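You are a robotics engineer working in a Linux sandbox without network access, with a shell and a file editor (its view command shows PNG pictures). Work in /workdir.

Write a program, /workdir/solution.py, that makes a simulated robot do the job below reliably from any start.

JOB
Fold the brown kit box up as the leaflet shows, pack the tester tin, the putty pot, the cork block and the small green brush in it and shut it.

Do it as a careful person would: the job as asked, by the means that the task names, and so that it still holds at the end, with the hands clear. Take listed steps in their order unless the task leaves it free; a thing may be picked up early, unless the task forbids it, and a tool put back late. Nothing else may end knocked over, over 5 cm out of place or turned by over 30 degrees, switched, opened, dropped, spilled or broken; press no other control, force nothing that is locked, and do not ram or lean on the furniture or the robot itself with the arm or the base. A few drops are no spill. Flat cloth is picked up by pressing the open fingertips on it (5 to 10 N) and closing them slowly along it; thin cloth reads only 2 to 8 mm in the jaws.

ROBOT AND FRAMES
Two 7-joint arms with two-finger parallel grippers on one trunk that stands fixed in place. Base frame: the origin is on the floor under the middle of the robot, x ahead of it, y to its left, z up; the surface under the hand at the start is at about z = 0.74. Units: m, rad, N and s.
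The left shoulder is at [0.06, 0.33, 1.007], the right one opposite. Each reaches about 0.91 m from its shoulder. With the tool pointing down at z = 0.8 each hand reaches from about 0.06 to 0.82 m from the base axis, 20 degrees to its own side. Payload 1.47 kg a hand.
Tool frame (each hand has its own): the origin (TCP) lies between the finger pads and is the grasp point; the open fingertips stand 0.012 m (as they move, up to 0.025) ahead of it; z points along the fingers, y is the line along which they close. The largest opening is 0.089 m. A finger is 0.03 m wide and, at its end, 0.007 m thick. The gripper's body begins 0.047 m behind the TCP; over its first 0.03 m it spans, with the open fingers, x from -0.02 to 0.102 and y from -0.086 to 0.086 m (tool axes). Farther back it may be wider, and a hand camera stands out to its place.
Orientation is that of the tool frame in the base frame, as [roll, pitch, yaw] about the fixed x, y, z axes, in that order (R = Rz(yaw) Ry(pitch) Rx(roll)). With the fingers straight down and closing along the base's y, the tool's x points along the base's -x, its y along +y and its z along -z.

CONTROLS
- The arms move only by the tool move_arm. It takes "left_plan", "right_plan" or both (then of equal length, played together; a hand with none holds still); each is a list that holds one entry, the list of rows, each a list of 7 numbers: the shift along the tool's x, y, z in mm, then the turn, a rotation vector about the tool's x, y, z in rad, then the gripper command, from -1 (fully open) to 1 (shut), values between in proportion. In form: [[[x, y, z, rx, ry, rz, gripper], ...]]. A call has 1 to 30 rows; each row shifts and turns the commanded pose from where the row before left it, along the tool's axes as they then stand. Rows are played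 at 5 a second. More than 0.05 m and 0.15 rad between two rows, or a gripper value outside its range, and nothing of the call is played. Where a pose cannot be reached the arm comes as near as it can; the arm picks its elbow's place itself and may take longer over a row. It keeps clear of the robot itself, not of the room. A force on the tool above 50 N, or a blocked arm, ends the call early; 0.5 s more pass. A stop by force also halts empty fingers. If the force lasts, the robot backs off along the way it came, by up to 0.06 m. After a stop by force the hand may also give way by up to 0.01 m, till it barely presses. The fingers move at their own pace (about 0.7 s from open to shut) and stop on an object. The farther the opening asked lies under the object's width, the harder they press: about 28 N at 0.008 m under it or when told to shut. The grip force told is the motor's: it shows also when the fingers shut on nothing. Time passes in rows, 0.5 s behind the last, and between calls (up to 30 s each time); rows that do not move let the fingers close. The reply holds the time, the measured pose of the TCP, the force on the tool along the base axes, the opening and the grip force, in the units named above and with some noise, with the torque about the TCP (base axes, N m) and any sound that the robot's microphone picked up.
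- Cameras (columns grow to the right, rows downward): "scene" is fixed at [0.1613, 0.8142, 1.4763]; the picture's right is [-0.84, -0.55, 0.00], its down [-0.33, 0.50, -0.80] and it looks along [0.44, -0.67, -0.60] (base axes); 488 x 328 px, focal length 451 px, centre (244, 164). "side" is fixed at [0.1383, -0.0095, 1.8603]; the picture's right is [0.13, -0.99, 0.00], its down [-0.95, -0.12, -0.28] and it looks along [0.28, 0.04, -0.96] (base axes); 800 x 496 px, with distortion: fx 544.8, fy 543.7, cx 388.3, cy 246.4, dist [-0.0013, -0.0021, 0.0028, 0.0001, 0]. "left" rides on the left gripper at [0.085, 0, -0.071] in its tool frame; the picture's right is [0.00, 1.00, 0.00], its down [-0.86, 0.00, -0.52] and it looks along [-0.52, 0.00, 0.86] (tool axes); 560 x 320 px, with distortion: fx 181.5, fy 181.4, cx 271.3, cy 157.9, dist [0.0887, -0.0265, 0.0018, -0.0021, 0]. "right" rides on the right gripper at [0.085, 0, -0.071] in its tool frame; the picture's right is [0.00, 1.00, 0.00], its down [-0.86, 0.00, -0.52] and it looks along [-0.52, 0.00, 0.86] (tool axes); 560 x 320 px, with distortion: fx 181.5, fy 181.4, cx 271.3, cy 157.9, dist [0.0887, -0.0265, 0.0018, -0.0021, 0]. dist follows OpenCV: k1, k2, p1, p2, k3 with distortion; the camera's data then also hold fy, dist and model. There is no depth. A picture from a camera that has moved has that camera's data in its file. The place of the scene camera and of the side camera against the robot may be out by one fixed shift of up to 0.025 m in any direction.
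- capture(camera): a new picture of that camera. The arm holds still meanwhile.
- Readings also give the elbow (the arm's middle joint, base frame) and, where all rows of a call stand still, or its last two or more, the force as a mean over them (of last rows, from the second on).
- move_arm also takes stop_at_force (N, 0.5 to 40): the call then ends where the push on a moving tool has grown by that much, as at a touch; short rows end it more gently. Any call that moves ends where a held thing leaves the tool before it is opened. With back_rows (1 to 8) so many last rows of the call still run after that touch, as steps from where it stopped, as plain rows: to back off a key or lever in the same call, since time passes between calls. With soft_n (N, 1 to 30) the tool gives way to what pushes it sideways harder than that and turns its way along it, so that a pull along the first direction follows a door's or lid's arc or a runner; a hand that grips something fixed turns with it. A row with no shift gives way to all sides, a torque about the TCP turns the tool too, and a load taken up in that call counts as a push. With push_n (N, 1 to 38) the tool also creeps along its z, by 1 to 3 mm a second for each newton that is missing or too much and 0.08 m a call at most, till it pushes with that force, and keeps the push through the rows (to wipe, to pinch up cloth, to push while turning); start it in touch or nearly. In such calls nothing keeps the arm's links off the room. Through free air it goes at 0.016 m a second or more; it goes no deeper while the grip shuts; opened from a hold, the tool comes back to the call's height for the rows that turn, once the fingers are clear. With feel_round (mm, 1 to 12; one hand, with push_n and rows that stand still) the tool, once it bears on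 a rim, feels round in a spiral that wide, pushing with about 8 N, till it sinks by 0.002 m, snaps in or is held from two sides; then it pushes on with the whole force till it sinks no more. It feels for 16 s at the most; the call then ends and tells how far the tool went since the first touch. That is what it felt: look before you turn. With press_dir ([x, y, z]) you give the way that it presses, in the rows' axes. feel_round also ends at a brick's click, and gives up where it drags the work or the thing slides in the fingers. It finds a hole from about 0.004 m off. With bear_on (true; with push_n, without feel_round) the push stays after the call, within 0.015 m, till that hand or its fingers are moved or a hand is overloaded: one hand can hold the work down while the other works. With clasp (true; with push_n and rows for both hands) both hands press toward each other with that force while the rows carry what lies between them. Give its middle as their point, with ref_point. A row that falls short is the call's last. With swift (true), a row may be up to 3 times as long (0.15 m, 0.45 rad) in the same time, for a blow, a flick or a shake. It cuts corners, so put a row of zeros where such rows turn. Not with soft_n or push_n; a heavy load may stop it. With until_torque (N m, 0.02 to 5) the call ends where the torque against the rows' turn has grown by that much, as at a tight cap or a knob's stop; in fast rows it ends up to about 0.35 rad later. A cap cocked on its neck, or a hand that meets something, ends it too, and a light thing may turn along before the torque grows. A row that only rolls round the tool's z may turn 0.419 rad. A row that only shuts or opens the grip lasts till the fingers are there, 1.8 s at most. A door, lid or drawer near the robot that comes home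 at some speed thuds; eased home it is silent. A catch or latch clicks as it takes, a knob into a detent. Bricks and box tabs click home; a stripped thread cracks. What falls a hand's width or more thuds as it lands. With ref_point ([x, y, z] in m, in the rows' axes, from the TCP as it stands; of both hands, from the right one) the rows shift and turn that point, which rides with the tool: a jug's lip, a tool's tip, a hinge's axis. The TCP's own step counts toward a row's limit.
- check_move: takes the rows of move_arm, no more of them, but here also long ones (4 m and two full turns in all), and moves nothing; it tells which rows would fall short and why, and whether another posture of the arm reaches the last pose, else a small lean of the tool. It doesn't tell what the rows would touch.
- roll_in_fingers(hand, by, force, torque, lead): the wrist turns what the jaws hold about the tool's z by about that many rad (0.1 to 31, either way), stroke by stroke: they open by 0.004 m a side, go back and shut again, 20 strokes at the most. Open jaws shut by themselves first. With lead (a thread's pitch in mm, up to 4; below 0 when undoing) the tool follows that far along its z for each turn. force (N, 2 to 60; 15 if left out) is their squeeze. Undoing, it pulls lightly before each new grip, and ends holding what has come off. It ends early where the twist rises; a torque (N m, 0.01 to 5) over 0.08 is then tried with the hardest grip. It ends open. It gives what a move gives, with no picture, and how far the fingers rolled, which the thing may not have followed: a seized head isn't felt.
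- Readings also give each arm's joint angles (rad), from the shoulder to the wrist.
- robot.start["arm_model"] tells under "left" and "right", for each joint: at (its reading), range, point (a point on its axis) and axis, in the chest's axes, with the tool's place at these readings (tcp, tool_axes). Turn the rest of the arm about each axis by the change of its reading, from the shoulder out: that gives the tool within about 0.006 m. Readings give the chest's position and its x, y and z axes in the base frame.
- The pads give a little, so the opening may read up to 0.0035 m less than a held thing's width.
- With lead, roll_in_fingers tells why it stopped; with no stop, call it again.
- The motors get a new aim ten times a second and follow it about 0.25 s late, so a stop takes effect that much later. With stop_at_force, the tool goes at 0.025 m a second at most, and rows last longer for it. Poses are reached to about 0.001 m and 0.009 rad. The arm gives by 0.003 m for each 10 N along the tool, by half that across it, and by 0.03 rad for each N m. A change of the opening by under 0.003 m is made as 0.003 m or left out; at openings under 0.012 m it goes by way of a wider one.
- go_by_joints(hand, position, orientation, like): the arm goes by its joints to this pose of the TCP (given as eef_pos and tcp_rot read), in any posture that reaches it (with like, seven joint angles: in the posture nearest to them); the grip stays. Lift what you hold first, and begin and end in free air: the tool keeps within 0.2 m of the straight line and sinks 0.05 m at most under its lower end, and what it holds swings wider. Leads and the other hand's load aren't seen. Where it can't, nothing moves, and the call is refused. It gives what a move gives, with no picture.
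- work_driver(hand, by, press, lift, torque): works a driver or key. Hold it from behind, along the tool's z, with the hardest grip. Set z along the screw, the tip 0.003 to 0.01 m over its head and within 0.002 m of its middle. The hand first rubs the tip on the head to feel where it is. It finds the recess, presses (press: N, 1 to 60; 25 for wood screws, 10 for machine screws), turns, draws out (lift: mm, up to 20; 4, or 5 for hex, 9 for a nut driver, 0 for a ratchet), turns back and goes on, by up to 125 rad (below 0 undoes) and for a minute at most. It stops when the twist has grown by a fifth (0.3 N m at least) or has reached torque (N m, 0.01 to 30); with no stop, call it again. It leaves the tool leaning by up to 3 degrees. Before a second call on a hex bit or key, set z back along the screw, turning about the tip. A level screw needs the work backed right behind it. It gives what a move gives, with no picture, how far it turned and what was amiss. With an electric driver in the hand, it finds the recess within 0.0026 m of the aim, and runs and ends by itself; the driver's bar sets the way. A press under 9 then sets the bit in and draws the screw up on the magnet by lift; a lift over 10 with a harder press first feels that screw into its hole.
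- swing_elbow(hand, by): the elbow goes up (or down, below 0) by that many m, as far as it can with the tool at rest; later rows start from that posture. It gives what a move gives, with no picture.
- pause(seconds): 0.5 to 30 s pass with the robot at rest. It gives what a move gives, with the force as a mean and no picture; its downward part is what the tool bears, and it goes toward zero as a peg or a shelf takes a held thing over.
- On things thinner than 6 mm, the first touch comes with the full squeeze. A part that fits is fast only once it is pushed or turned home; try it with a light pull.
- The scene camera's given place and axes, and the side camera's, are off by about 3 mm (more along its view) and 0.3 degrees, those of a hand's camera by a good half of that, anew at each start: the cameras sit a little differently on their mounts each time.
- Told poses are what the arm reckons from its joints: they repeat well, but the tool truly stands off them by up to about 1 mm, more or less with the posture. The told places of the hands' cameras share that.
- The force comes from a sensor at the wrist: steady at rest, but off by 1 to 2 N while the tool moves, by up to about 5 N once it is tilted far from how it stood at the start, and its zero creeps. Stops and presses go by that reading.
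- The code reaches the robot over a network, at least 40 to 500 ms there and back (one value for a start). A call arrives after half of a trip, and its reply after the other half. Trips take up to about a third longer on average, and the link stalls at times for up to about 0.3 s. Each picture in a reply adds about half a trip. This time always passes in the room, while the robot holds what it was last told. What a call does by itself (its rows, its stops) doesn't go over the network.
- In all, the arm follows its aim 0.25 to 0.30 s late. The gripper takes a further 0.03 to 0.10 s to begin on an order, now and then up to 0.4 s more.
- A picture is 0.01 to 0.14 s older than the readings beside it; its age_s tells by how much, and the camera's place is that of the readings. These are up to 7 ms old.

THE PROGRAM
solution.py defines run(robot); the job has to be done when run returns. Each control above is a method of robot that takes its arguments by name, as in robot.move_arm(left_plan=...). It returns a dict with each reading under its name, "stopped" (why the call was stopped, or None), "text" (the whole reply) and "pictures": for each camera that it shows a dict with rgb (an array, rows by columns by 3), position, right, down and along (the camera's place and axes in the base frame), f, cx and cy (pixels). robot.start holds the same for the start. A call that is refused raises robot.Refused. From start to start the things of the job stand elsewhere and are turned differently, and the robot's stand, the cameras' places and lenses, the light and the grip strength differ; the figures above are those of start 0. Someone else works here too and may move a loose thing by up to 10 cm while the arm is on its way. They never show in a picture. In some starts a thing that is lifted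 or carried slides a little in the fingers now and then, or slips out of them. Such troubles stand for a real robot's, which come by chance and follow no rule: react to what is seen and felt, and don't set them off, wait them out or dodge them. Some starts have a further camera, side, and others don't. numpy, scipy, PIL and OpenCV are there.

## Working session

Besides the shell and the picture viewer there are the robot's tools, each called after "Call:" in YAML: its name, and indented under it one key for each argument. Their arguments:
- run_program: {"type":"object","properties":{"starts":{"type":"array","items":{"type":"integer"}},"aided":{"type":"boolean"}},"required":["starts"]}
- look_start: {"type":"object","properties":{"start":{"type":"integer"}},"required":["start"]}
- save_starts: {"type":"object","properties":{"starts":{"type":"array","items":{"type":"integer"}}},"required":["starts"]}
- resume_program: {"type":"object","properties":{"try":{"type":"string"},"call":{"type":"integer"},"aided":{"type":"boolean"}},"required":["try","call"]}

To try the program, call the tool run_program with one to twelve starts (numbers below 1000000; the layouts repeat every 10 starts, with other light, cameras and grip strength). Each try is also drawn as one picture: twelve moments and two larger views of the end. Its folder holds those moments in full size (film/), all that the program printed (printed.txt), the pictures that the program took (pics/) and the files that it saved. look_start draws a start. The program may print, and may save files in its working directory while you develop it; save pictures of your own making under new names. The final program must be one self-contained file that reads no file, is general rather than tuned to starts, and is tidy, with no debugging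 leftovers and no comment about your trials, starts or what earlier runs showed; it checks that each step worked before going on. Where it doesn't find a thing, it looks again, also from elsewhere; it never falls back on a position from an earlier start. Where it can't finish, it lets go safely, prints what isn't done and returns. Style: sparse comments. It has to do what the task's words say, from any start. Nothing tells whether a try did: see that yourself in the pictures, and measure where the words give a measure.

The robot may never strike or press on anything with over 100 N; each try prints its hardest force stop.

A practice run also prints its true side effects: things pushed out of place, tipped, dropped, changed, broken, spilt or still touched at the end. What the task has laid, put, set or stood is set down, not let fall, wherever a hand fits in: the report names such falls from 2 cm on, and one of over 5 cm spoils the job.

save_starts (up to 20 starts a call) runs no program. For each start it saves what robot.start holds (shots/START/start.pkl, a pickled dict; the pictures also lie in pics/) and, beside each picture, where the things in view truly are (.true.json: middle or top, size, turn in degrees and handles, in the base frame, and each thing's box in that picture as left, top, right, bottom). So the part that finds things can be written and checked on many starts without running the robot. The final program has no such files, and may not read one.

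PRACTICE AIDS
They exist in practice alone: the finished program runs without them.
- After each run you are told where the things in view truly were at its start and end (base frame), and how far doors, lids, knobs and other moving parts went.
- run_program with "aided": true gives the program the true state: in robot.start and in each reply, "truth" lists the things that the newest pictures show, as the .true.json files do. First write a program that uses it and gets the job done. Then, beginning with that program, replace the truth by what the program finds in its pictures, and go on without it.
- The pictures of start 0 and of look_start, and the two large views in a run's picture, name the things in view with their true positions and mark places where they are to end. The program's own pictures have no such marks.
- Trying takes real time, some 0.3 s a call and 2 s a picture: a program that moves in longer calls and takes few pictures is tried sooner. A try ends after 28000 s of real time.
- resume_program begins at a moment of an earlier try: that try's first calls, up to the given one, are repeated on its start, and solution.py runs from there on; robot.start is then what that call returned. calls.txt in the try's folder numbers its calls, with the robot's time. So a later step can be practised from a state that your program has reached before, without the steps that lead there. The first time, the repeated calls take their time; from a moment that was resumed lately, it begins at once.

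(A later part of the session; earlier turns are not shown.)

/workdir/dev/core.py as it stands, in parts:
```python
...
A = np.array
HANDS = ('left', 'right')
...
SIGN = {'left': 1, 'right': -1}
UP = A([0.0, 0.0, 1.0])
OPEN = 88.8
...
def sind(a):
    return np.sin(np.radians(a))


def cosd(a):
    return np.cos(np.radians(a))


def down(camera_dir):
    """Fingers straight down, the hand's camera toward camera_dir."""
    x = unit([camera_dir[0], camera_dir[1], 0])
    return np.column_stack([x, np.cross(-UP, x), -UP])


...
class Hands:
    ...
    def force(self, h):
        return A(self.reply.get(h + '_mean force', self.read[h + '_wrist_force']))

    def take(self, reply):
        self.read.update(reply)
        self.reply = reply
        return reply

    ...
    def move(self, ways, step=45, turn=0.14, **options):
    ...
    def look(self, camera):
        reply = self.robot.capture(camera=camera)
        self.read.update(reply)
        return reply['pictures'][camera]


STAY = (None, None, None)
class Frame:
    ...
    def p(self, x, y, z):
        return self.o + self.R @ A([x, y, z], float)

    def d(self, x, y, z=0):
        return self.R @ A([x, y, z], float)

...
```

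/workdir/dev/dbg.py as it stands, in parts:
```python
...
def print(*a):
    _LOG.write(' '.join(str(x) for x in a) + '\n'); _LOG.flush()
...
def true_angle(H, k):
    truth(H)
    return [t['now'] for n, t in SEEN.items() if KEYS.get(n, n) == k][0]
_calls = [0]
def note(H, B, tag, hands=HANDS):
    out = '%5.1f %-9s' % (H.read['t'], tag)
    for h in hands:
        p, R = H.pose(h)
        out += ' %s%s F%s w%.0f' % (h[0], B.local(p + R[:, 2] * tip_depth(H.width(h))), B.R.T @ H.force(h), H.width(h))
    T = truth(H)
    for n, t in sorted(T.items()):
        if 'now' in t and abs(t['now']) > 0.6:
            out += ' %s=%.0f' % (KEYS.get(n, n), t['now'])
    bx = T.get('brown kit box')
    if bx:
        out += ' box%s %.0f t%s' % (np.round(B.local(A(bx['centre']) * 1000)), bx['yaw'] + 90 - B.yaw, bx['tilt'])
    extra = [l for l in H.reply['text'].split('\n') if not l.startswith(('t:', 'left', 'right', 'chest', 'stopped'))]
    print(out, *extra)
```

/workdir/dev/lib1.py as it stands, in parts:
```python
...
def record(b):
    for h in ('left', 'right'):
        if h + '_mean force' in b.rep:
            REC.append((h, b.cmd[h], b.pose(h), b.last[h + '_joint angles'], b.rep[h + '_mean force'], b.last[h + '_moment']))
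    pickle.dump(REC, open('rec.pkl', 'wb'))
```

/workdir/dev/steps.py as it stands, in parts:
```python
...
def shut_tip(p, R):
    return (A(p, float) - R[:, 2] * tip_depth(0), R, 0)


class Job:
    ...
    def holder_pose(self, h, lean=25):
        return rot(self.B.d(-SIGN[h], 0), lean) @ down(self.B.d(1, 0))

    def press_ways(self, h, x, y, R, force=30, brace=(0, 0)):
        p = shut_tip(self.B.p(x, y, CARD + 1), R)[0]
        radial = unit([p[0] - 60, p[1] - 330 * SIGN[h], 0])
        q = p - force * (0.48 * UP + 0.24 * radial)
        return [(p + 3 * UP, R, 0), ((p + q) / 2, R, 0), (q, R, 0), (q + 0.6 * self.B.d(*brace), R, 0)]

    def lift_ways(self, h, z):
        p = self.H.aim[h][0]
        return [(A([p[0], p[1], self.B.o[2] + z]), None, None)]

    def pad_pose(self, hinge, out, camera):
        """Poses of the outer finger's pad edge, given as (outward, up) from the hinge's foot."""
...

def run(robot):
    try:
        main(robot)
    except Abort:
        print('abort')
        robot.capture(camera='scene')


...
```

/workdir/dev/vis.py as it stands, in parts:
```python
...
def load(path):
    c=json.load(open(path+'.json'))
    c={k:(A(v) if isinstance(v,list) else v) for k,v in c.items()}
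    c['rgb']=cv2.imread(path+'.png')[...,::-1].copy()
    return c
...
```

```bash
cd /workdir; cat runs/008_start0/calls.txt | head -12; ls runs/011_start0 runs/011_start0/film; cat runs/008_start0/log.txt | head -40; cat runs/007_start0/log.txt | head -40
```

```text
1 1.6 s move_arm
2 4.3 s move_arm
3 5.8 s move_arm
4 7.5 s move_arm
5 9.4 s move_arm
6 10.7 s move_arm
7 12.0 s move_arm
8 13.3 s move_arm
9 14.6 s move_arm
10 15.9 s move_arm
11 17.4 s move_arm
12 18.7 s move_arm
runs/011_start0:
calls.txt
film
film.png
log.txt
pics
printed.txt
solution.py

runs/011_start0/film:
00_0s.png
01_0s.png
02_7s.png
03_7s.png
04_7s.png
05_12s.png
06_12s.png
07_14s.png
08_14s.png
09_14s.png
10_14s.png
11_14s.png
  stopped: stopped in row 4 (left hand): the force on the tool changed by as much
bear       l [ 2.4 69.4 26.4] F[-6.7  4.1 19.9] box[ 1. -1.  1.] 0 t0
  stopped: stopped in row 6 (right hand): the force on the tool changed by as muc
table tip[  -0.7 -167.9    0.9] r [  -0.5 -124.    14.7] F[-0.3  0.2  0.2] box[ 1. -1.  1.] 0 t0
push 158.0 tip[  -0.5 -158.3    0.4] r [  -0.4 -114.4   14. ] F[-0.2 -0.7  2.1] box[ 1. -1.  1.] 0 t0
push 156.5 tip[  -0.6 -156.8    0.5] r [  -0.4 -112.9   14.1] F[-0.6 -1.1  2.4] box[ 1. -1.  1.] 0 t0
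push 155.0 tip[  -0.3 -156.2    0.4] r [  -0.2 -112.3   13.9] F[-0.4 -2.6  2.7] box[ 1. -1.  1.] 0 t0
push 153.5 tip[  -0.3 -156.2    0.4] r [  -0.1 -112.3   13.9] F[-0.8 -4.8  1.5] box[ 1. -1.  1.] 0 t0
push 152.0 tip[  -0.1 -156.2    0.3] r [   0.1 -112.2   13.7] F[-1.8 -7.   2.4] box[ 1. -1.  1.] 0 t0
push 150.5 tip[  -0.1 -156.1    0.4] r [   0.2 -112.1   13.7] F[-1.4 -8.1  2.6] box[ 1. -1.  1.] 0 t0
lift 2 tip[   0.1 -156.1    1.1] r [   0.3 -112.2   14.6] F[-0.6 -7.8  0. ] rs=1 box[ 2. -1.  1.] 0 t0
lift 4 tip[   0.1 -156.     2.7] r [   0.4 -112.    16.2] F[-0.3 -7.6 -0.4] rs=3 box[ 2. -1.  1.] 0 t0
lift 6 tip[   0.  -155.8    4.4] r [   0.3 -111.9   17.9] F[ 0.8 -8.7 -0.6] rs=4 box[ 2. -1.  1.] 0 t0
lift 8 tip[   0.1 -155.6    6.4] r [   0.5 -111.6   19.9] F[ 0.8 -8.8 -0.9] rs=7 box[ 2. -1.  1.] 0 t0
lift 11 tip[   0.1 -155.     9.4] r [   0.4 -111.    22.9] F[ 0.8 -8.3 -1.4] rs=10 box[ 2. -1.  1.] 0 t0
lift 15 tip[   0.1 -154.1   13.1] r [   0.5 -110.1   26.6] F[-0.4 -8.5 -1.9] rs=15 box[ 2. -1.  1.] 0 t0
lift 20 tip[   0.2 -152.1   18.9] r [   0.5 -108.1   32.4] F[ 0.1 -8.6 -0.9] rs=22 box[ 2. -1.  1.] 0 t0
fold 140 tip[   1.3 -148.5   19.5] r [   1.7 -104.4   32.7] F[ -0.1 -12.7   1.3] rs=22 box[3. 2. 1.] 0 t0
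fold 130 tip[  -0.1 -129.7   19.9] r [ -0.  -85.8  33.7] F[-0.1  0.4  0.1] rs=6 box[4. 4. 1.] 0 t0
fold 120 tip[   0.  -120.6   20.3] r [  0.1 -76.7  34.1] F[-0.3  0.1  0.1] rs=6 box[4. 3. 1.] 0 t0
fold 110 tip[  -0.2 -109.9   19.8] r [ -0.1 -66.1  33.6] F[-0.2  0.1  0.2] rs=6 box[4. 3. 1.] 0 t0
fold 105 tip[   0.4 -106.4   19.6] r [  0.4 -62.6  33.7] F[-1.3 -3.1  1.1] rs=6 box[4. 3. 1.] 0 t0
fold 108 tip[  -0.3 -107.7   20.2] r [ -0.2 -63.9  34.1] F[-0.3 -0.2  0.3] rs=6 box[4. 3. 1.] 0 t0
fold 111 tip[   0.1 -110.9   19.8] r [  0.2 -67.1  33.5] F[-0.4 -0.1  0.1] rs=6 box[4. 3. 1.] 0 t0
fold 114 tip[  -0.6 -113.7   20.1] r [ -0.5 -69.8  33.9] F[-0.4 -0.1  0.3] rs=6 box[4. 3. 1.] 0 t0
fold 118 tip[  -0.3 -118.6   19.5] r [ -0.2 -74.7  33.3] F[-0.2  0.   0.3] rs=6 box[4. 3. 1.] 0 t0
fold 122 tip[  -0.3 -122.1   19.8] r [ -0.1 -78.2  33.6] F[-0.3 -0.1  0.4] rs=6 box[4. 3. 1.] 0 t0
fold 130 tip[  -0.4 -129.6   20.2] r [ -0.3 -85.7  34. ] F[-0.3 -0.1  0.2] rs=6 box[4. 3. 1.] 0 t0
fold 140 tip[  -0.1 -139.8   19.9] r [ -0.  -95.9  33.7] F[-0.4 -0.2  0.3] rs=6 box[4. 3. 1.] 0 t0
fold 150 tip[  -0.  -149.9   19.9] r [   0.1 -106.1   33.7] F[-0.2 -0.1  0.3] rs=6 box[4. 3. 1.] 0 t0
  stopped: stopped in row 4 (right hand): the force on the tool changed by as muc
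bear       r [  1.2 -69.5  26.7] F[-5.8 -6.1 21.1] rs=6 box[1. 1. 1.] 0 t0
  stopped: stopped in row 2 (left hand): the force on the tool changed by as much
table tip[ -0.7 170.9  -0.6] l [ -0.6 176.9  23.8] F[-1.3  0.5  3.6] rs=6 box[1. 1. 1.] 0 t0
push 158.0 tip[ -0.4 158.3  -0.7] l [ -0.4 164.3  23.7] F[-0.1  0.1  1.6] rs=6 box[1. 1. 1.] 0 t0
push 156.5 tip[ -0.4 158.3  -0.7] l [ -0.4 164.3  23.7] F[-0.9  1.2  2.6] rs=6 box[1. 1. 1.] 0 t0
push 155.0 tip[ -0.3 158.2  -0.7] l [ -0.2 164.1  23.7] F[-2.2  3.9  3.7] rs=6 box[1. 2. 1.] 0 t0
push 153.5 tip[ -0.3 158.   -0.7] l [ -0.2 163.9  23.7] F[-2.3  5.7  4. ] rs=6 box[1. 2. 1.] 0 t0
push 152.0 tip[ -0.3 158.   -0.6] l [ -0.2 163.8  23.8] F[-2.4  7.5  4.4] rs=6 box[1. 2. 1.] 0 t0
lift 2 tip[ -0.3 157.9  -0.7] l [ -0.2 163.7  23.8] F[-0.6  6.9  0.5] rs=6 box[1. 2. 1.] 0 t0
up tip[  -0.2 -172.1   20.2] r [  -0.2 -130.4   39.6] F[-0.3  0.3  0.3] box[1. 0. 1.] 0 t0
  stopped: stopped in row 12 (right hand): the force on the tool changed by as mu
table tip[  -0.2 -169.4    1.2] r [  -0.2 -127.7   20.6] F[-0.3  0.1  0.3] box[1. 0. 1.] 0 t0
push -160 tip[   0.  -159.7    1.6] r [   0. -118.   21.] F[-0.4  0.2  0.4] box[1. 0. 1.] 0 t0
push -157 tip[   0.2 -157.1    1.7] r [   0.1 -115.4   21.1] F[-0.2  0.   0.3] box[1. 0. 1.] 0 t0
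push -155 tip[   0.6 -154.7    2.2] r [   0.6 -113.    21.6] F[-0.6 -0.5  0.4] box[1. 0. 1.] 0 t0
push -154 tip[   0.7 -154.     2.7] r [   0.7 -112.2   21.9] F[-0.6 -1.9  3.3] box[1. 0. 1.] 0 t0
push -153 tip[   0.7 -153.4    3.1] r [   0.8 -111.6   22.3] F[-0.9 -2.3  3.9] box[1. 0. 1.] 0 t0
push -152 tip[   0.7 -152.5    3.4] r [   0.7 -110.6   22.5] F[-0.5 -3.1  4.7] box[1. 0. 1.] 0 t0
lift 2 tip[  -0.  -151.4    3.7] r [  -0.  -109.7   23.1] F[ 0.2 -0.6  1.4] box[1. 0. 1.] 0 t0
lift 4 tip[   0.4 -150.8    6. ] r [   0.4 -109.1   25.4] F[-0.4 -0.1  0.3] box[1. 0. 1.] 0 t0
lift 7 tip[   0.4 -150.9    8.4] r [   0.4 -109.2   27.8] F[-0.3 -0.2  0.3] box[1. 0. 1.] 0 t0
lift 10 tip[   0.3 -150.2   11.8] r [   0.3 -108.5   31.2] F[-0.3 -0.1  0.5] box[1. 0. 1.] 0 t0
lift 15 tip[   0.1 -149.2   16.5] r [   0.1 -107.6   35.9] F[-0.5 -0.1  0.4] box[1. 0. 1.] 0 t0
lift 20 tip[   0.5 -146.7   21.3] r [   0.5 -105.    40.7] F[-0.3  0.1  0.5] box[1. 0. 1.] 0 t0
fold 15 tip[   0.2 -140.2   21.8] r [  0.2 -98.5  41.2] F[-0.5 -0.1  0.1] box[ 1. -1.  1.] 0 t0
fold 20 tip[  -0.4 -135.    21.9] r [ -0.4 -93.4  41.3] F[-0.4  0.2  0.4] box[ 1. -1.  1.] 0 t0
fold 30 tip[  -0.2 -125.3   22.2] r [ -0.2 -83.6  41.6] F[-0.3  0.   0.2] box[ 1. -1.  1.] 0 t0
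fold 40 tip[  -0.3 -114.8   21.3] r [ -0.3 -73.1  40.7] F[-0.4  0.   0. ] box[ 1. -1.  1.] 0 t0
fold 45 tip[   0.1 -109.9   22.2] r [  0.1 -68.3  41.6] F[-0.3  0.1  0.3] box[ 1. -1.  1.] 0 t0
fold 50 tip[   0.2 -104.9   21.3] r [  0.2 -63.2  40.7] F[-0.3 -0.   0.2] box[ 1. -1.  1.] 0 t0
back 45 tip[   0.4 -109.8   22. ] r [  0.4 -68.1  41.4] F[-0.5 -0.1  0.4] box[ 2. -1.  1.] 0 t0
back 42 tip[  -0.  -112.8   22.1] r [ -0.  -71.1  41.5] F[-0.4  0.1  0.4] box[ 2. -1.  1.] 0 t0
back 39 tip[   0.3 -115.6   21.7] r [  0.3 -74.   41.1] F[-0.4  0.1  0.6] box[ 2. -1.  1.] 0 t0
back 36 tip[   0.4 -119.    22.1] r [  0.4 -77.4  41.5] F[-0.4  0.   0.4] box[ 2. -1.  1.] 0 t0
back 33 tip[   0.6 -122.4   21.6] r [  0.6 -80.8  41. ] F[-0.6 -0.1  0.4] box[ 2. -1.  1.] 0 t0
back 30 tip[   0.2 -124.9   21.9] r [  0.2 -83.2  41.3] F[-0.4 -0.   0.4] box[ 2. -1.  1.] 0 t0
back 20 tip[  -0.  -135.5   21.1] r [ -0.1 -93.8  40.5] F[-0.5 -0.1  0.4] box[ 2. -1.  1.] 0 t0
back 10 tip[   0.2 -145.5   21.2] r [   0.1 -103.8   40.6] F[-0.2  0.   0.5] box[ 2. -1.  1.] 0 t0
wait       r [   0.1 -103.7   40.7] F[-0.2  0.   0.4] box[ 2. -1.  1.] 0 t0
wait       r [   0.1 -103.7   40.7] F[-0.1 -0.   0.3] box[ 2. -1.  1.] 0 t0
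wait       r [   0.1 -103.7   40.7] F[-0.1 -0.   0.3] box[ 2. -1.  1.] 0 t0
```

```bash
cd /workdir; cat >> dev/dbg.py <<'E'

import pickle, builtins
class Tape:
    """Records replies; on a resume the first calls are answered from an earlier record."""
    def __init__(s, robot):
        s.robot, s.Refused, s.items, s.old = robot, robot.Refused, [], []
        s.start = robot.start
        if RESUME:
            import glob
            s.start, s.old = pickle.load(open(glob.glob('/workdir/runs/%03d_*/tape.pkl' % RESUME[0])[0], 'rb'))
            s.old = s.old[:RESUME[1]]
    def __getattr__(s, name):
        def call(**kw):
            n = len(s.items)
            if n < len(s.old):
                nm, k, reply = s.old[n]
                same = nm == name and k.keys() == kw.keys() and all(
                    k[a] == kw[a] or (np.shape(k[a]) == np.shape(kw[a]) and np.allclose(k[a], kw[a], atol=0.02)) for a in k)
                if not same:
                    print('TAPE MISMATCH at call', n + 1, nm, name)
                    if nm != name: raise Abort
                kw = k
            else:
                reply = getattr(s.robot, name)(**kw)
            s.items.append((name, kw, reply))
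            _calls[0] = n + 1
            return reply
        return call
    def save(s):
        pickle.dump((dict(s.start), [(a, b, dict(c)) for a, b, c in s.items]), open('tape.pkl', 'wb'))
def taped(main, robot):
    import traceback
    T = Tape(robot)
    try:
        main(T)
    except Abort:
        print('abort')
        T.capture(camera='scene')
    except Exception:
        print(traceback.format_exc())
    T.save()
def run(robot):
    taped(main, robot)
E
sed -i "s/out = '%5.1f %-9s' % (H.read\['t'\], tag)/out = '#%d %5.1f %-9s' % (_calls[0], H.read['t'], tag)/" dev/dbg.py
cat > dev/mk.sh <<'E'
#!/bin/bash
# mk.sh MAINFILE [RUN CALL]
cd /workdir
if [ -n "$2" ]; then R="($2, $3)"; else R=None; fi
{ cat dev/core.py; echo "RESUME = $R"; cat dev/dbg.py dev/steps.py dev/$1; } > solution.py
python3 -c "import ast;ast.parse(open('/workdir/solution.py').read())"
E
chmod +x dev/mk.sh
python3 - <<'E'
s=open('/workdir/dev/steps.py').read()
s=s[:s.index('def run(robot)')]
open('/workdir/dev/steps.py','w').write(s)
E
cat > dev/x1.py <<'E'
def main(robot):
    J = Job(robot); H = J.H; B = J.B
    H.move({h: [(B.p(0, SIGN[h] * 170, 200), down(B.d(0, -SIGN[h])), None), (B.p(0, SIGN[h] * 120, 150), down(B.d(1, 0)), None)] for h in HANDS}, swift=True)
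    H.look('left'); H.look('right')
    h, o, s, length, squeeze = 'right', 'left', -1, 49, 5.5
    hold = (0, 25); out = (0, -1)
    at, where = J.pad_pose(B.p(0, s * 106.5, 0), B.d(*out), B.d(1, 0))
    Rh = J.holder_pose(o)
    H.move({h: J.lift_ways(h, 105) + [at(length + 10, 85), at(length + 10, 15)],
            o: J.lift_ways(o, 105) + [shut_tip(B.p(*hold, 80), Rh), shut_tip(B.p(*hold, 15), Rh)]}, swift=True)
    H.move({o: J.press_ways(o, *hold, Rh, brace=4 * A(out)) + [STAY],
            h: [at(length + 8, 4), at(length + 7, -1.3), at(length + 3, -1.3), at(length - 1, -1.3), at(length - squeeze, -1.3), STAY]})
    note(H, B, 'edge')
    edge, z0 = where(h)
    u0 = edge - length
    z0 -= 0.7
    def arc(t, pre, low=0, w=OPEN):
        return at(u0 + length * cosd(t) + 1.4 * sind(t) - pre, z0 + length * sind(t) + 1.4 * (1 - cosd(t)) - low, w)
    for ts in ((0, 3, 7, 12), (18,), (22,), (26,), (30,), (35,), (42,), (50,)):
        H.move({h: [arc(t, squeeze) for t in ts]})
        note(H, B, 'arc %d' % ts[-1], [h]); print('   ', A(where(h)))
        if abs(H.force(h)[1]) < 1: break
E
dev/mk.sh x1.py
```

```text
(no output)
```

Call:
run_program:
  starts: [0]
  aided: true

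```text
start 0: the program ran to its end; ended at 10 s after 8 calls; force stops 0; side effects: kit box is still touched; picture: runs/012_start0/film.png
truly, at the start (base frame, m): brown kit box middle [0.499, -0.045, 0.741], turned -94.0 degrees; tester tin middle [0.402, 0.176, 0.751], turned 90.0 degrees; brown kit box inside top [0.5, -0.045, 0.743], turned -94.0 degrees; putty pot middle [0.344, -0.274, 0.751], turned 96.0 degrees; cork block middle [0.491, 0.198, 0.75], turned 76.0 degrees; small green brush middle [0.494, -0.371, 0.748], turned -67.0 degrees; brown kit box right side middle [0.489, -0.176, 0.741], turned to 0.0 degrees (shut 90.0, open 0.0); brown kit box right front ear middle [0.387, -0.168, 0.741], turned to -0.0 degrees (shut 90.0, open 0.0); brown kit box right back ear middle [0.589, -0.183, 0.741], turned to 0.0 degrees (shut 90.0, open 0.0); brown kit box left front ear middle [0.406, 0.093, 0.741], turned to -0.0 degrees (shut 90.0, open 0.0); brown kit box right lid wing middle [0.69, -0.18, 0.741], turned to 0.0 degrees (shut 90.0, open 0.0); brown kit box front wall middle [0.398, -0.038, 0.741], turned to -0.0 degrees (shut 90.0, open 0.0); brown kit box back wall middle [0.6, -0.053, 0.741], turned to -0.0 degrees (shut 90.0, open 0.0); brown kit box wall top middle [0.37, -0.036, 0.741], turned to -0.0 degrees (shut 90.0, open 0.0); brown kit box left side middle [0.508, 0.086, 0.741], turned to 0.0 degrees (shut 90.0, open 0.0); brown kit box inner wall middle [0.343, -0.034, 0.741], turned to -0.0 degrees (shut 90.0, open 0.0)
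truly, at the end (base frame, m): brown kit box middle [0.499, -0.045, 0.741], turned -94.0 degrees; tester tin middle [0.402, 0.176, 0.751], turned 90.0 degrees; brown kit box inside top [0.5, -0.045, 0.743], turned -94.0 degrees; putty pot middle [0.344, -0.274, 0.751], turned 96.0 degrees; cork block middle [0.491, 0.198, 0.75], turned 76.0 degrees; small green brush middle [0.494, -0.371, 0.748], turned -67.0 degrees; brown kit box right side middle [0.489, -0.176, 0.742], turned to 0.0 degrees (shut 90.0, open 0.0); brown kit box left side middle [0.508, 0.086, 0.742], turned to 0.0 degrees (shut 90.0, open 0.0); brown kit box front wall middle [0.398, -0.038, 0.742], turned to 0.0 degrees (shut 90.0, open 0.0); brown kit box right back ear middle [0.59, -0.183, 0.742], turned to 0.0 degrees (shut 90.0, open 0.0); brown kit box back wall middle [0.6, -0.053, 0.741], turned to 0.0 degrees (shut 90.0, open 0.0); brown kit box right front ear middle [0.387, -0.168, 0.742], turned to -0.0 degrees (shut 90.0, open 0.0); brown kit box wall top middle [0.37, -0.036, 0.742], turned to -0.0 degrees (shut 90.0, open 0.0); brown kit box left front ear middle [0.406, 0.093, 0.742], turned to 0.0 degrees (shut 90.0, open 0.0); brown kit box left back ear middle [0.609, 0.078, 0.742], turned to 0.0 degrees (shut 90.0, open 0.0); brown kit box inner wall middle [0.343, -0.034, 0.742], turned to -0.0 degrees (shut 90.0, open 0.0)
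truly, parts that move: brown kit box right side turns from 90 (shut) to 0 (open) degrees: 0 at the start, 0 to 14.9 on the way, 0 at the end; brown kit box right front ear turns from 90 (shut) to 0 (open) degrees: -0 at the start, -0 to -0 on the way, -0 at the end; brown kit box right back ear turns from 90 (shut) to 0 (open) degrees: 0 at the start, 0 to 0 on the way, 0 at the end; brown kit box left front ear turns from 90 (shut) to 0 (open) degrees: -0 at the start, -0 to -0 on the way, 0 at the end; brown kit box right lid wing turns from 90 (shut) to 0 (open) degrees: 0 at the start, 0 to 0 on the way, 0 at the end; brown kit box front wall turns from 90 (shut) to 0 (open) degrees: -0 at the start, -0 to -0 on the way, 0 at the end; brown kit box back wall turns from 90 (shut) to 0 (open) degrees: -0 at the start, -0 to -0 on the way, 0 at the end; brown kit box wall top turns from 90 (shut) to 0 (open) degrees: -0 at the start, -0 to -0 on the way, -0 at the end
```

```bash
cd /workdir; cat runs/012*/log.txt; ls runs/012*
```

```text
#5   6.7 edge      l[-1.2 24.6  3. ] F[-1.3  2.3 20.1] w0 r[   0.4 -110.8    1.3] F[-1.  -7.4  3.1] w89 box[0. 0. 1.] 0 t0
#6   8.2 arc 12    r[   0.5 -110.1    9.8] F[ 1.1 -7.2 -1.5] w89 rs=10 box[0. 0. 1.] 0 t0
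    [47.9  8.1]
#7   9.1 arc 18    r[  -0.1 -108.8   14.9] F[ 1.8 -6.8 -1.9] w89 rs=15 box[0. 0. 1.] 0 t0
    [46.7 13.2]
#8  10.0 arc 22    r[  -0.1 -102.3   20. ] F[-0.1  0.3  0.2] w89 box[0. 0. 1.] 0 t0
    [40.2 18.1]
calls.txt
film
film.png
log.txt
pics
printed.txt
solution.py
tape.pkl
```

```bash
cd /workdir; python3 - <<'E'
s=open('/workdir/dev/x1.py').read()
s=s[:s.index('    def arc')]+'''    def arc(t, pre, low=0, w=OPEN):
        return at(u0 + (length - pre) * cosd(t) + 1.4 * sind(t), z0 + (length - pre) * sind(t) + 1.4 * (1 - cosd(t)) - low, w)
    for ts in ((0, 3, 7, 12), (18, 25), (32, 40), (48, 56)):
        H.move({h: [arc(t, min(10, 6.5 + t / 3)) for t in ts]})
        note(H, B, 'arc %d' % ts[-1]); print('   ', A(where(h)))
        if abs(H.force(h)[1]) < 1: return
    low = 14
    ways = [arc(47, 4), arc(38, 0), arc(36, -5, 0, 40), arc(36, -5, low, 40)]
    H.move({h: ways})
    note(H, B, 'regrip', [h])
    ways = [arc(40, 2, low, 40)] + [arc(t, 3, low, 40) for t in (50, 60, 70, 80, 90)]
    r = length - low + 1.5
    def bend(t):
        return at(u0 + 1.4 / sind(t) + r * cosd(t) / sind(t) - 3, r, 40)
    for push in (96, 102, 106):
        H.move({h: ways + [bend(push)]})
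        note(H, B, 'push %.0f' % push, [h]); print('   ', A(where(h)))
        H.move({h: [at(u0 + 16, r, 40)]})
        note(H, B, 'free', [h])
        ways = [bend(90)]
    H.take(robot.pause(seconds=3)); note(H, B, 'wait')
    H.look('scene')
'''
open('/workdir/dev/x1.py','w').write(s)
E
dev/mk.sh x1.py 12 5
```

```text
(no output)
```

Call:
resume_program:
  try: "012_start0"
  call: 5
  aided: true

```text
start 0: the program ran to its end; ended at 25 s after 13 calls; force stops 0; side effects: kit box is still touched; picture: runs/013_start0/film.png
truly, at the start (base frame, m): brown kit box middle [0.499, -0.045, 0.741], turned -94.0 degrees; tester tin middle [0.402, 0.176, 0.751], turned 90.0 degrees; brown kit box inside top [0.5, -0.045, 0.743], turned -94.0 degrees; putty pot middle [0.344, -0.274, 0.751], turned 96.0 degrees; cork block middle [0.491, 0.198, 0.75], turned 76.0 degrees; small green brush middle [0.494, -0.371, 0.748], turned -67.0 degrees; brown kit box right side middle [0.489, -0.176, 0.741], turned to 0.0 degrees (shut 90.0, open 0.0); brown kit box right front ear middle [0.387, -0.168, 0.741], turned to -0.0 degrees (shut 90.0, open 0.0); brown kit box right back ear middle [0.589, -0.183, 0.741], turned to 0.0 degrees (shut 90.0, open 0.0); brown kit box left front ear middle [0.406, 0.093, 0.741], turned to -0.0 degrees (shut 90.0, open 0.0); brown kit box right lid wing middle [0.69, -0.18, 0.741], turned to 0.0 degrees (shut 90.0, open 0.0); brown kit box front wall middle [0.398, -0.038, 0.741], turned to -0.0 degrees (shut 90.0, open 0.0); brown kit box back wall middle [0.6, -0.053, 0.741], turned to -0.0 degrees (shut 90.0, open 0.0); brown kit box wall top middle [0.37, -0.036, 0.741], turned to -0.0 degrees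 (shut 90.0, open 0.0); brown kit box left side middle [0.508, 0.086, 0.741], turned to 0.0 degrees (shut 90.0, open 0.0); brown kit box inner wall middle [0.343, -0.034, 0.741], turned to -0.0 degrees (shut 90.0, open 0.0)
truly, at the end (base frame, m): brown kit box middle [0.499, -0.043, 0.741], turned -94.0 degrees; tester tin middle [0.402, 0.176, 0.751], turned 90.0 degrees; brown kit box inside top [0.501, -0.044, 0.743], turned -94.0 degrees; putty pot middle [0.344, -0.274, 0.751], turned 96.0 degrees; cork block middle [0.491, 0.198, 0.75], turned 76.0 degrees; small green brush middle [0.494, -0.371, 0.748], turned -67.0 degrees; brown kit box right side middle [0.489, -0.173, 0.748], turned to 16.1 degrees (shut 90.0, open 0.0); brown kit box left side middle [0.509, 0.087, 0.742], turned to 0.0 degrees (shut 90.0, open 0.0); brown kit box front wall middle [0.398, -0.036, 0.742], turned to 0.0 degrees (shut 90.0, open 0.0); brown kit box back wall middle [0.6, -0.051, 0.742], turned to 0.0 degrees (shut 90.0, open 0.0); brown kit box right back ear middle [0.59, -0.181, 0.748], turned to 0.0 degrees (shut 90.0, open 0.0); brown kit box right front ear middle [0.387, -0.165, 0.748], turned to 0.0 degrees (shut 90.0, open 0.0); brown kit box wall top middle [0.37, -0.034, 0.742], turned to -0.0 degrees (shut 90.0, open 0.0); brown kit box left front ear middle [0.407, 0.095, 0.742], turned to 0.0 degrees (shut 90.0, open 0.0); brown kit box left back ear middle [0.609, 0.08, 0.742], turned to 0.0 degrees (shut 90.0, open 0.0); brown kit box inner wall middle [0.343, -0.032, 0.742], turned to -0.0 degrees (shut 90.0, open 0.0)
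truly, parts that move: brown kit box right side turns from 90 (shut) to 0 (open) degrees: 0 at the start, 0 to 45.7 on the way, 16.1 at the end; brown kit box right front ear turns from 90 (shut) to 0 (open) degrees: -0 at the start, -0 to -0 on the way, 0 at the end; brown kit box right back ear turns from 90 (shut) to 0 (open) degrees: 0 at the start, 0 to 0 on the way, 0 at the end; brown kit box left front ear turns from 90 (shut) to 0 (open) degrees: -0 at the start, -0 to -0 on the way, 0 at the end; brown kit box right lid wing turns from 90 (shut) to 0 (open) degrees: 0 at the start, 0 to 0 on the way, 0 at the end; brown kit box front wall turns from 90 (shut) to 0 (open) degrees: -0 at the start, -0 to -0 on the way, 0 at the end; brown kit box back wall turns from 90 (shut) to 0 (open) degrees: -0 at the start, -0 to -0 on the way, 0 at the end; brown kit box wall top turns from 90 (shut) to 0 (open) degrees: -0 at the start, -0 to -0 on the way, -0 at the end
```

```bash
cd /workdir; cat runs/013*/log.txt; cat runs/013*/printed.txt | tail
```

```text
#5   6.7 edge      l[-1.2 24.6  3. ] F[-1.3  2.3 20.1] w0 r[   0.4 -110.8    1.3] F[-1.  -7.4  3.1] w89 box[0. 0. 1.] 0 t0
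#6   8.2 arc 12    l[-1.  26.1  3. ] F[-2.3  4.1 20.7] w0 r[   0.3 -108.6    7.9] F[  0.3 -10.8  -0.9] w89 rs=8 box[-0.  1.  1.] 0 t0
    [46.6  6.5]
#7   9.3 arc 25    l[-1.  26.1  3. ] F[-2.1  4.2 20.8] w0 r[   0.3 -106.1   16.3] F[  0.2 -11.6  -0.6] w89 rs=18 box[-0.  2.  1.] 0 t0
    [44.2 14.9]
#8  10.4 arc 40    l[-1.  26.2  3. ] F[-2.   4.2 20.8] w0 r[   0.6 -101.7   25.9] F[ -0.1 -12.2   2.6] w89 rs=30 box[-0.  2.  1.] 0 t0
    [39.7 24.7]
#9  11.5 arc 56    l[-1.  26.3  3. ] F[-1.7  4.2 20.5] w0 r[  0.6 -93.7  35.7] F[ -2.8 -12.2   7. ] w89 rs=46 box[-0.  2.  1.] 0 t0
    [31.8 34.6]
#10  13.0 regrip    r[  -0.2 -131.3   18.1] F[-0.4  0.4  0. ] w40 rs=19 box[-0.  2.  1.] 0 t0
#11  15.1 push 96   r[  0.3 -80.8  37.5] F[-0.3 -0.  -0.1] w40 rs=16 box[-0.  2.  1.] 0 t0
    [-5.5 36.7]
#12  16.2 free      r[  -0.  -102.4   37.5] F[-0.3  0.2  0.3] w40 rs=16 box[-0.  2.  1.] 0 t0
#13  17.4 push 102  r[  0.1 -76.7  37.7] F[-0.1 -0.   0.2] w40 rs=16 box[-0.  2.  1.] 0 t0
    [-9.6 36.9]
#14  18.5 free      r[   0.2 -102.7   36.8] F[-0.3  0.1  0.2] w40 rs=16 box[-0.  2.  1.] 0 t0
#15  19.6 push 106  r[  0.1 -74.2  37.1] F[-0.3 -0.   0.3] w40 rs=16 box[-0.  2.  1.] 0 t0
    [-12.1  36.3]
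#16  20.7 free      r[   0.1 -102.8   38. ] F[-0.3 -0.   0.2] w40 rs=16 box[-0.  2.  1.] 0 t0
#17  24.3 wait      l[-0.9 26.1  3. ] F[-1.9  3.8 20.9] w0 r[   0.1 -102.4   38. ] F[-0.3  0.   0.2] w40 rs=16 box[-0.  2.  1.] 0 t0
```

```bash
cd /workdir; python3 - <<'E'
s=open('/workdir/dev/x1.py').read()
s=s[:s.index('    low = 14')]+'''    def log(tag):
        u, z = where(h); u += 2
        t = true_angle(H, 'rs'); F = B.R.T @ H.force(h)
        print('#%d %s ang %.1f (geo %.1f) rad %.1f tan %.2f Fx %.1f' % (_calls[0], tag, t, np.degrees(np.arctan2(z, u)), -F[1] * cosd(t) + F[2] * sind(t), -F[1] * sind(t) - F[2] * cosd(t), F[0]))
    log('0')
    for ts in ((48,), (40,), (32,), (24,), (35, 45, 55), (65, 75), (65,), (55,), (45,)):
        H.move({h: [arc(t, 9) for t in ts]})
        log(str(ts))
    H.look('scene')
'''
open('/workdir/dev/x2.py','w').write(s)
E
dev/mk.sh x2.py 13 9
```

```text
(no output)
```

Call:
resume_program:
  try: "013_start0"
  call: 9
  aided: true

```text
start 0: the program ran to its end; ended at 21 s after 10 calls; force stops 0; side effects: kit box is still touched; kit box right side is still touched; picture: runs/014_start0/film.png
truly, at the start (base frame, m): brown kit box middle [0.499, -0.045, 0.741], turned -94.0 degrees; tester tin middle [0.402, 0.176, 0.751], turned 90.0 degrees; brown kit box inside top [0.5, -0.045, 0.743], turned -94.0 degrees; putty pot middle [0.344, -0.274, 0.751], turned 96.0 degrees; cork block middle [0.491, 0.198, 0.75], turned 76.0 degrees; small green brush middle [0.494, -0.371, 0.748], turned -67.0 degrees; brown kit box right side middle [0.489, -0.176, 0.741], turned to 0.0 degrees (shut 90.0, open 0.0); brown kit box right front ear middle [0.387, -0.168, 0.741], turned to -0.0 degrees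 (shut 90.0, open 0.0); brown kit box right back ear middle [0.589, -0.183, 0.741], turned to 0.0 degrees (shut 90.0, open 0.0); brown kit box left front ear middle [0.406, 0.093, 0.741], turned to -0.0 degrees (shut 90.0, open 0.0); brown kit box right lid wing middle [0.69, -0.18, 0.741], turned to 0.0 degrees (shut 90.0, open 0.0); brown kit box front wall middle [0.398, -0.038, 0.741], turned to -0.0 degrees (shut 90.0, open 0.0); brown kit box back wall middle [0.6, -0.053, 0.741], turned to -0.0 degrees (shut 90.0, open 0.0); brown kit box wall top middle [0.37, -0.036, 0.741], turned to -0.0 degrees (shut 90.0, open 0.0); brown kit box left side middle [0.508, 0.086, 0.741], turned to 0.0 degrees (shut 90.0, open 0.0); brown kit box inner wall middle [0.343, -0.034, 0.741], turned to -0.0 degrees (shut 90.0, open 0.0)
truly, at the end (base frame, m): brown kit box middle [0.499, -0.043, 0.741], turned -94.0 degrees; tester tin middle [0.402, 0.176, 0.751], turned 90.0 degrees; brown kit box inside top [0.501, -0.043, 0.743], turned -94.0 degrees; putty pot middle [0.344, -0.274, 0.751], turned 96.0 degrees; cork block middle [0.491, 0.198, 0.75], turned 76.0 degrees; small green brush middle [0.494, -0.371, 0.748], turned -67.0 degrees; brown kit box right side middle [0.49, -0.168, 0.757], turned to 38.7 degrees (shut 90.0, open 0.0); brown kit box left side middle [0.509, 0.088, 0.742], turned to 0.0 degrees (shut 90.0, open 0.0); brown kit box right back ear middle [0.591, -0.176, 0.757], turned to 0.0 degrees (shut 90.0, open 0.0); brown kit box front wall middle [0.398, -0.036, 0.742], turned to 0.0 degrees (shut 90.0, open 0.0); brown kit box right front ear middle [0.388, -0.161, 0.757], turned to 0.0 degrees (shut 90.0, open 0.0); brown kit box back wall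 middle [0.6, -0.05, 0.742], turned to 0.0 degrees (shut 90.0, open 0.0); brown kit box wall top middle [0.37, -0.034, 0.742], turned to -0.0 degrees (shut 90.0, open 0.0); brown kit box left front ear middle [0.407, 0.095, 0.742], turned to 0.0 degrees (shut 90.0, open 0.0); brown kit box left back ear middle [0.609, 0.08, 0.742], turned to 0.0 degrees (shut 90.0, open 0.0); brown kit box inner wall middle [0.343, -0.032, 0.742], turned to -0.0 degrees (shut 90.0, open 0.0)
truly, parts that move: brown kit box right side turns from 90 (shut) to 0 (open) degrees: 0 at the start, 0 to 65.6 on the way, 38.7 at the end; brown kit box right front ear turns from 90 (shut) to 0 (open) degrees: -0 at the start, -0 to -0 on the way, 0 at the end; brown kit box right back ear turns from 90 (shut) to 0 (open) degrees: 0 at the start, 0 to 0 on the way, 0 at the end; brown kit box left front ear turns from 90 (shut) to 0 (open) degrees: -0 at the start, -0 to -0 on the way, 0 at the end; brown kit box right lid wing turns from 90 (shut) to 0 (open) degrees: 0 at the start, 0 to 0 on the way, 0 at the end; brown kit box front wall turns from 90 (shut) to 0 (open) degrees: -0 at the start, -0 to -0 on the way, 0 at the end; brown kit box back wall turns from 90 (shut) to 0 (open) degrees: -0 at the start, -0 to -0 on the way, 0 at the end; brown kit box wall top turns from 90 (shut) to 0 (open) degrees: -0 at the start, -0 to -0 on the way, -0 at the end
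```

```bash
cd /workdir; tail -n +8 runs/014*/log.txt; cat runs/014*/printed.txt | tail
```

```text
#9  11.5 arc 56    l[-1.  26.3  3. ] F[-1.7  4.2 20.5] w0 r[  0.6 -93.7  35.7] F[ -2.8 -12.2   7. ] w89 rs=46 box[-0.  2.  1.] 0 t0
    [31.8 34.6]
#9 0 ang 45.7 (geo 45.7) rad 13.5 tan 3.86 Fx -2.8
#10 (48,) ang 40.7 (geo 41.3) rad 11.3 tan 2.21 Fx -2.7
#11 (40,) ang 33.3 (geo 33.6) rad 11.4 tan 1.28 Fx -1.8
#12 (32,) ang 26.8 (geo 27.1) rad 10.5 tan 0.62 Fx -0.9
#13 (24,) ang 20.5 (geo 20.5) rad 9.6 tan -0.46 Fx -0.4
#14 (35, 45, 55) ang 45.1 (geo 45.2) rad 12.4 tan 3.77 Fx -2.5
#15 (65, 75) ang 65.6 (geo 66.1) rad 14.7 tan 3.94 Fx -3.7
#16 (65,) ang 56.3 (geo 56.7) rad 14.0 tan 2.04 Fx -3.3
#17 (55,) ang 47.9 (geo 48.2) rad 13.4 tan 1.24 Fx -2.4
#18 (45,) ang 38.7 (geo 39.2) rad 11.4 tan 0.28 Fx -2.1
```

```bash
cd /workdir; python3 - <<'E'
s=open('/workdir/dev/x2.py').read()
s=s.replace(", (65,), (55,), (45,)):","):")
s=s[:s.index("    H.look('scene')")]+'''    Rw = J.holder_pose(h)
    hinge, od = B.p(0, -106.5 + 2.5, 0), B.d(0, -1)
    sd = -np.sign(Rw[:, 1] @ od)
    def tip(u, z):
        return shut_tip(hinge + od * u + UP * z - Rw[:, 1] * sd * 6.5, Rw)
    def face(t, r=36):
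        return tip(r * cosd(t) + 1.4 * sind(t), 1.4 + r * sind(t) - 1.4 * cosd(t))
    def edge_(t):
        return tip(49 * cosd(t) - 3 - 3, 49 * sind(t) - 11)
    H.move({h: [arc(55, 3), arc(45, -8), tip(55, 55), STAY, tip(55, 35), tip(52, 14)]})
    note(H, B, 'outside', [h])
    ways = [edge_(t) for t in (32, 42, 52, 62)] + [face(75)]
    last = 75
    for push, wait in ((95, 0), (115, 0), (115, 6), (135, 0)):
        H.move({h: ways + [face(t) for t in np.linspace(last, push, 4)[1:]]})
        note(H, B, 'push %d' % push, [h])
        if wait:
            H.take(robot.pause(seconds=wait)); note(H, B, 'wait', [h])
        H.move({h: [face(t) for t in np.linspace(push, push - 45, 4)[1:]] + [tip(45, 30)]})
        note(H, B, 'free', [h])
        ways = [face(push - 45)]; last = push - 45
    H.take(robot.pause(seconds=4)); note(H, B, 'wait', [h])
    H.look('scene')
'''
open('/workdir/dev/x2.py','w').write(s)
E
dev/mk.sh x2.py 14 15
```

```text
(no output)
```

Call:
resume_program:
  try: "014_start0"
  call: 15
  aided: true

```text
start 0: the program ran to its end; ended at 25 s after 5 calls; force stops 1, the hardest at 50 N; side effects: kit box is still touched; kit box right side is still touched; picture: runs/015_start0/film.png
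truly, at the start (base frame, m): brown kit box middle [0.499, -0.045, 0.741], turned -94.0 degrees; tester tin middle [0.402, 0.176, 0.751], turned 90.0 degrees; brown kit box inside top [0.5, -0.045, 0.743], turned -94.0 degrees; putty pot middle [0.344, -0.274, 0.751], turned 96.0 degrees; cork block middle [0.491, 0.198, 0.75], turned 76.0 degrees; small green brush middle [0.494, -0.371, 0.748], turned -67.0 degrees; brown kit box right side middle [0.489, -0.176, 0.741], turned to 0.0 degrees (shut 90.0, open 0.0); brown kit box right front ear middle [0.387, -0.168, 0.741], turned to -0.0 degrees (shut 90.0, open 0.0); brown kit box right back ear middle [0.589, -0.183, 0.741], turned to 0.0 degrees (shut 90.0, open 0.0); brown kit box left front ear middle [0.406, 0.093, 0.741], turned to -0.0 degrees (shut 90.0, open 0.0); brown kit box right lid wing middle [0.69, -0.18, 0.741], turned to 0.0 degrees (shut 90.0, open 0.0); brown kit box front wall middle [0.398, -0.038, 0.741], turned to -0.0 degrees (shut 90.0, open 0.0); brown kit box back wall middle [0.6, -0.053, 0.741], turned to -0.0 degrees (shut 90.0, open 0.0); brown kit box wall top middle [0.37, -0.036, 0.741], turned to -0.0 degrees (shut 90.0, open 0.0); brown kit box left side middle [0.508, 0.086, 0.741], turned to 0.0 degrees (shut 90.0, open 0.0); brown kit box inner wall middle [0.343, -0.034, 0.741], turned to -0.0 degrees (shut 90.0, open 0.0)
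truly, at the end (base frame, m): brown kit box middle [0.499, -0.043, 0.742], turned -94.0 degrees; tester tin middle [0.402, 0.176, 0.751], turned 90.0 degrees; brown kit box inside top [0.501, -0.043, 0.743], turned -94.0 degrees; putty pot middle [0.344, -0.274, 0.751], turned 96.0 degrees; cork block middle [0.491, 0.198, 0.75], turned 76.0 degrees; small green brush middle [0.494, -0.371, 0.748], turned -67.0 degrees; brown kit box right side middle [0.49, -0.166, 0.759], turned to 45.7 degrees (shut 90.0, open 0.0); brown kit box left side middle [0.509, 0.088, 0.742], turned to 0.0 degrees (shut 90.0, open 0.0); brown kit box front wall middle [0.398, -0.035, 0.742], turned to 0.0 degrees (shut 90.0, open 0.0); brown kit box right back ear middle [0.591, -0.173, 0.759], turned to 0.0 degrees (shut 90.0, open 0.0); brown kit box back wall middle [0.6, -0.05, 0.742], turned to 0.0 degrees (shut 90.0, open 0.0); brown kit box right front ear middle [0.388, -0.158, 0.759], turned to 0.0 degrees (shut 90.0, open 0.0); brown kit box wall top middle [0.371, -0.033, 0.742], turned to -0.0 degrees (shut 90.0, open 0.0); brown kit box left front ear middle [0.407, 0.096, 0.742], turned to 0.0 degrees (shut 90.0, open 0.0); brown kit box left back ear middle [0.609, 0.081, 0.742], turned to 0.0 degrees (shut 90.0, open 0.0); brown kit box inner wall middle [0.343, -0.031, 0.742], turned to -0.0 degrees (shut 90.0, open 0.0)
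truly, parts that move: brown kit box right side turns from 90 (shut) to 0 (open) degrees: 0 at the start, 0 to 96.5 on the way, 45.7 at the end; brown kit box right front ear turns from 90 (shut) to 0 (open) degrees: -0 at the start, -0 to -0 on the way, 0 at the end; brown kit box right back ear turns from 90 (shut) to 0 (open) degrees: 0 at the start, 0 to 0 on the way, 0 at the end; brown kit box left front ear turns from 90 (shut) to 0 (open) degrees: -0 at the start, -0 to -0 on the way, 0 at the end; brown kit box right lid wing turns from 90 (shut) to 0 (open) degrees: 0 at the start, 0 to 0 on the way, 0 at the end; brown kit box front wall turns from 90 (shut) to 0 (open) degrees: -0 at the start, -0 to -0 on the way, 0 at the end; brown kit box back wall turns from 90 (shut) to 0 (open) degrees: -0 at the start, -0 to -0 on the way, 0 at the end; brown kit box wall top turns from 90 (shut) to 0 (open) degrees: -0 at the start, -0 to -0 on the way, -0 at the end
```

```bash
cd /workdir; tail -n +16 runs/015*/log.txt; cat runs/015*/printed.txt | tail
```

```text
#15 (65, 75) ang 65.6 (geo 66.1) rad 14.7 tan 3.94 Fx -3.7
#16  20.0 outside   r[  -0.4 -162.4   11.1] F[-0.7 -0.1  0.9] w0 rs=30 box[-0.  2.  1.] 0 t0
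#17  22.3 push 95   r[   0.1 -109.4   34.5] F[-1.  -3.5 -0.6] w0 rs=96 box[-0.  2.  1.] 0 t0
#18  23.8 free      r[  -0.3 -155.1   27.4] F[-0.6  0.2  0.9] w0 rs=47 box[-0.  2.  1.] 0 t0
stopped: stopped in row 3 (right hand): the force on the tool passed its limit at 50 N (the readings are from after the stop); th
abort
```

```bash
cd /workdir; python3 - <<'E'
import pickle,numpy as np
s,it=pickle.load(open('runs/015_start0/tape.pkl','rb'))
print(it[18][2]['text'])
print(np.round(it[18][1]['right_plan'],1))
E
ls runs/015*/film runs/015*/pics
```

```text
t: 24.9
left_eef_pos: [0.5006, -0.0077, 0.7663]
left_tcp_rot: [2.695, -0.009, -0.065]
left_wrist_force: [-0.5, 1.0, 2.4]
left_moment: [0.02, 0.05, -0.01]
left_grip_width: 0.0
left_grip_force: 22.3
left_joint angles: [0.773, 0.522, -0.211, 2.028, 0.993, 0.585, -0.309]
left_elbow: [0.204, 0.2049, 1.2361]
right_eef_pos: [0.4885, -0.1985, 0.7881]
right_tcp_rot: [-2.712, 0.0, -0.066]
right_wrist_force: [-0.4, -0.3, 1.4]
right_moment: [-0.06, -0.09, -0.04]
right_grip_width: 0.0
right_grip_force: 0.2
right_joint angles: [0.883, 0.316, -0.724, 2.34, 1.04, 0.74, -0.597]
right_elbow: [0.1681, -0.2532, 1.2731]
right joints allow a turn about the tool's z of: [3.665, -2.443]
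chest position: [-0.0001, 0.0001, 1.007]
chest axes: [[1.0, 0.0, 0.0001], [0.0, 1.0, -0.0001], [-0.0001, 0.0001, 1.0]]
stops so far: 1, the hardest at 50 N
stopped in row 3 (right hand): the force on the tool passed its limit at 50 N (the readings are from after the stop); the commanded pose is now the measured one
[[[  0.1 -18.   10.6   0.    0.    0.    1. ]
  [  0.  -13.5  -1.5   0.    0.    0.    1. ]
  [  0.  -13.1   3.6   0.    0.    0.    1. ]
  [ -0.  -10.8   8.1   0.    0.    0.    1. ]]]
runs/015_start0/film:
00_10s.png
01_10s.png
02_16s.png
03_16s.png
04_16s.png
05_22s.png
06_22s.png
07_25s.png
08_25s.png
09_25s.png
10_25s.png
11_25s.png

runs/015_start0/pics:
026_scene.json
026_scene.png
```

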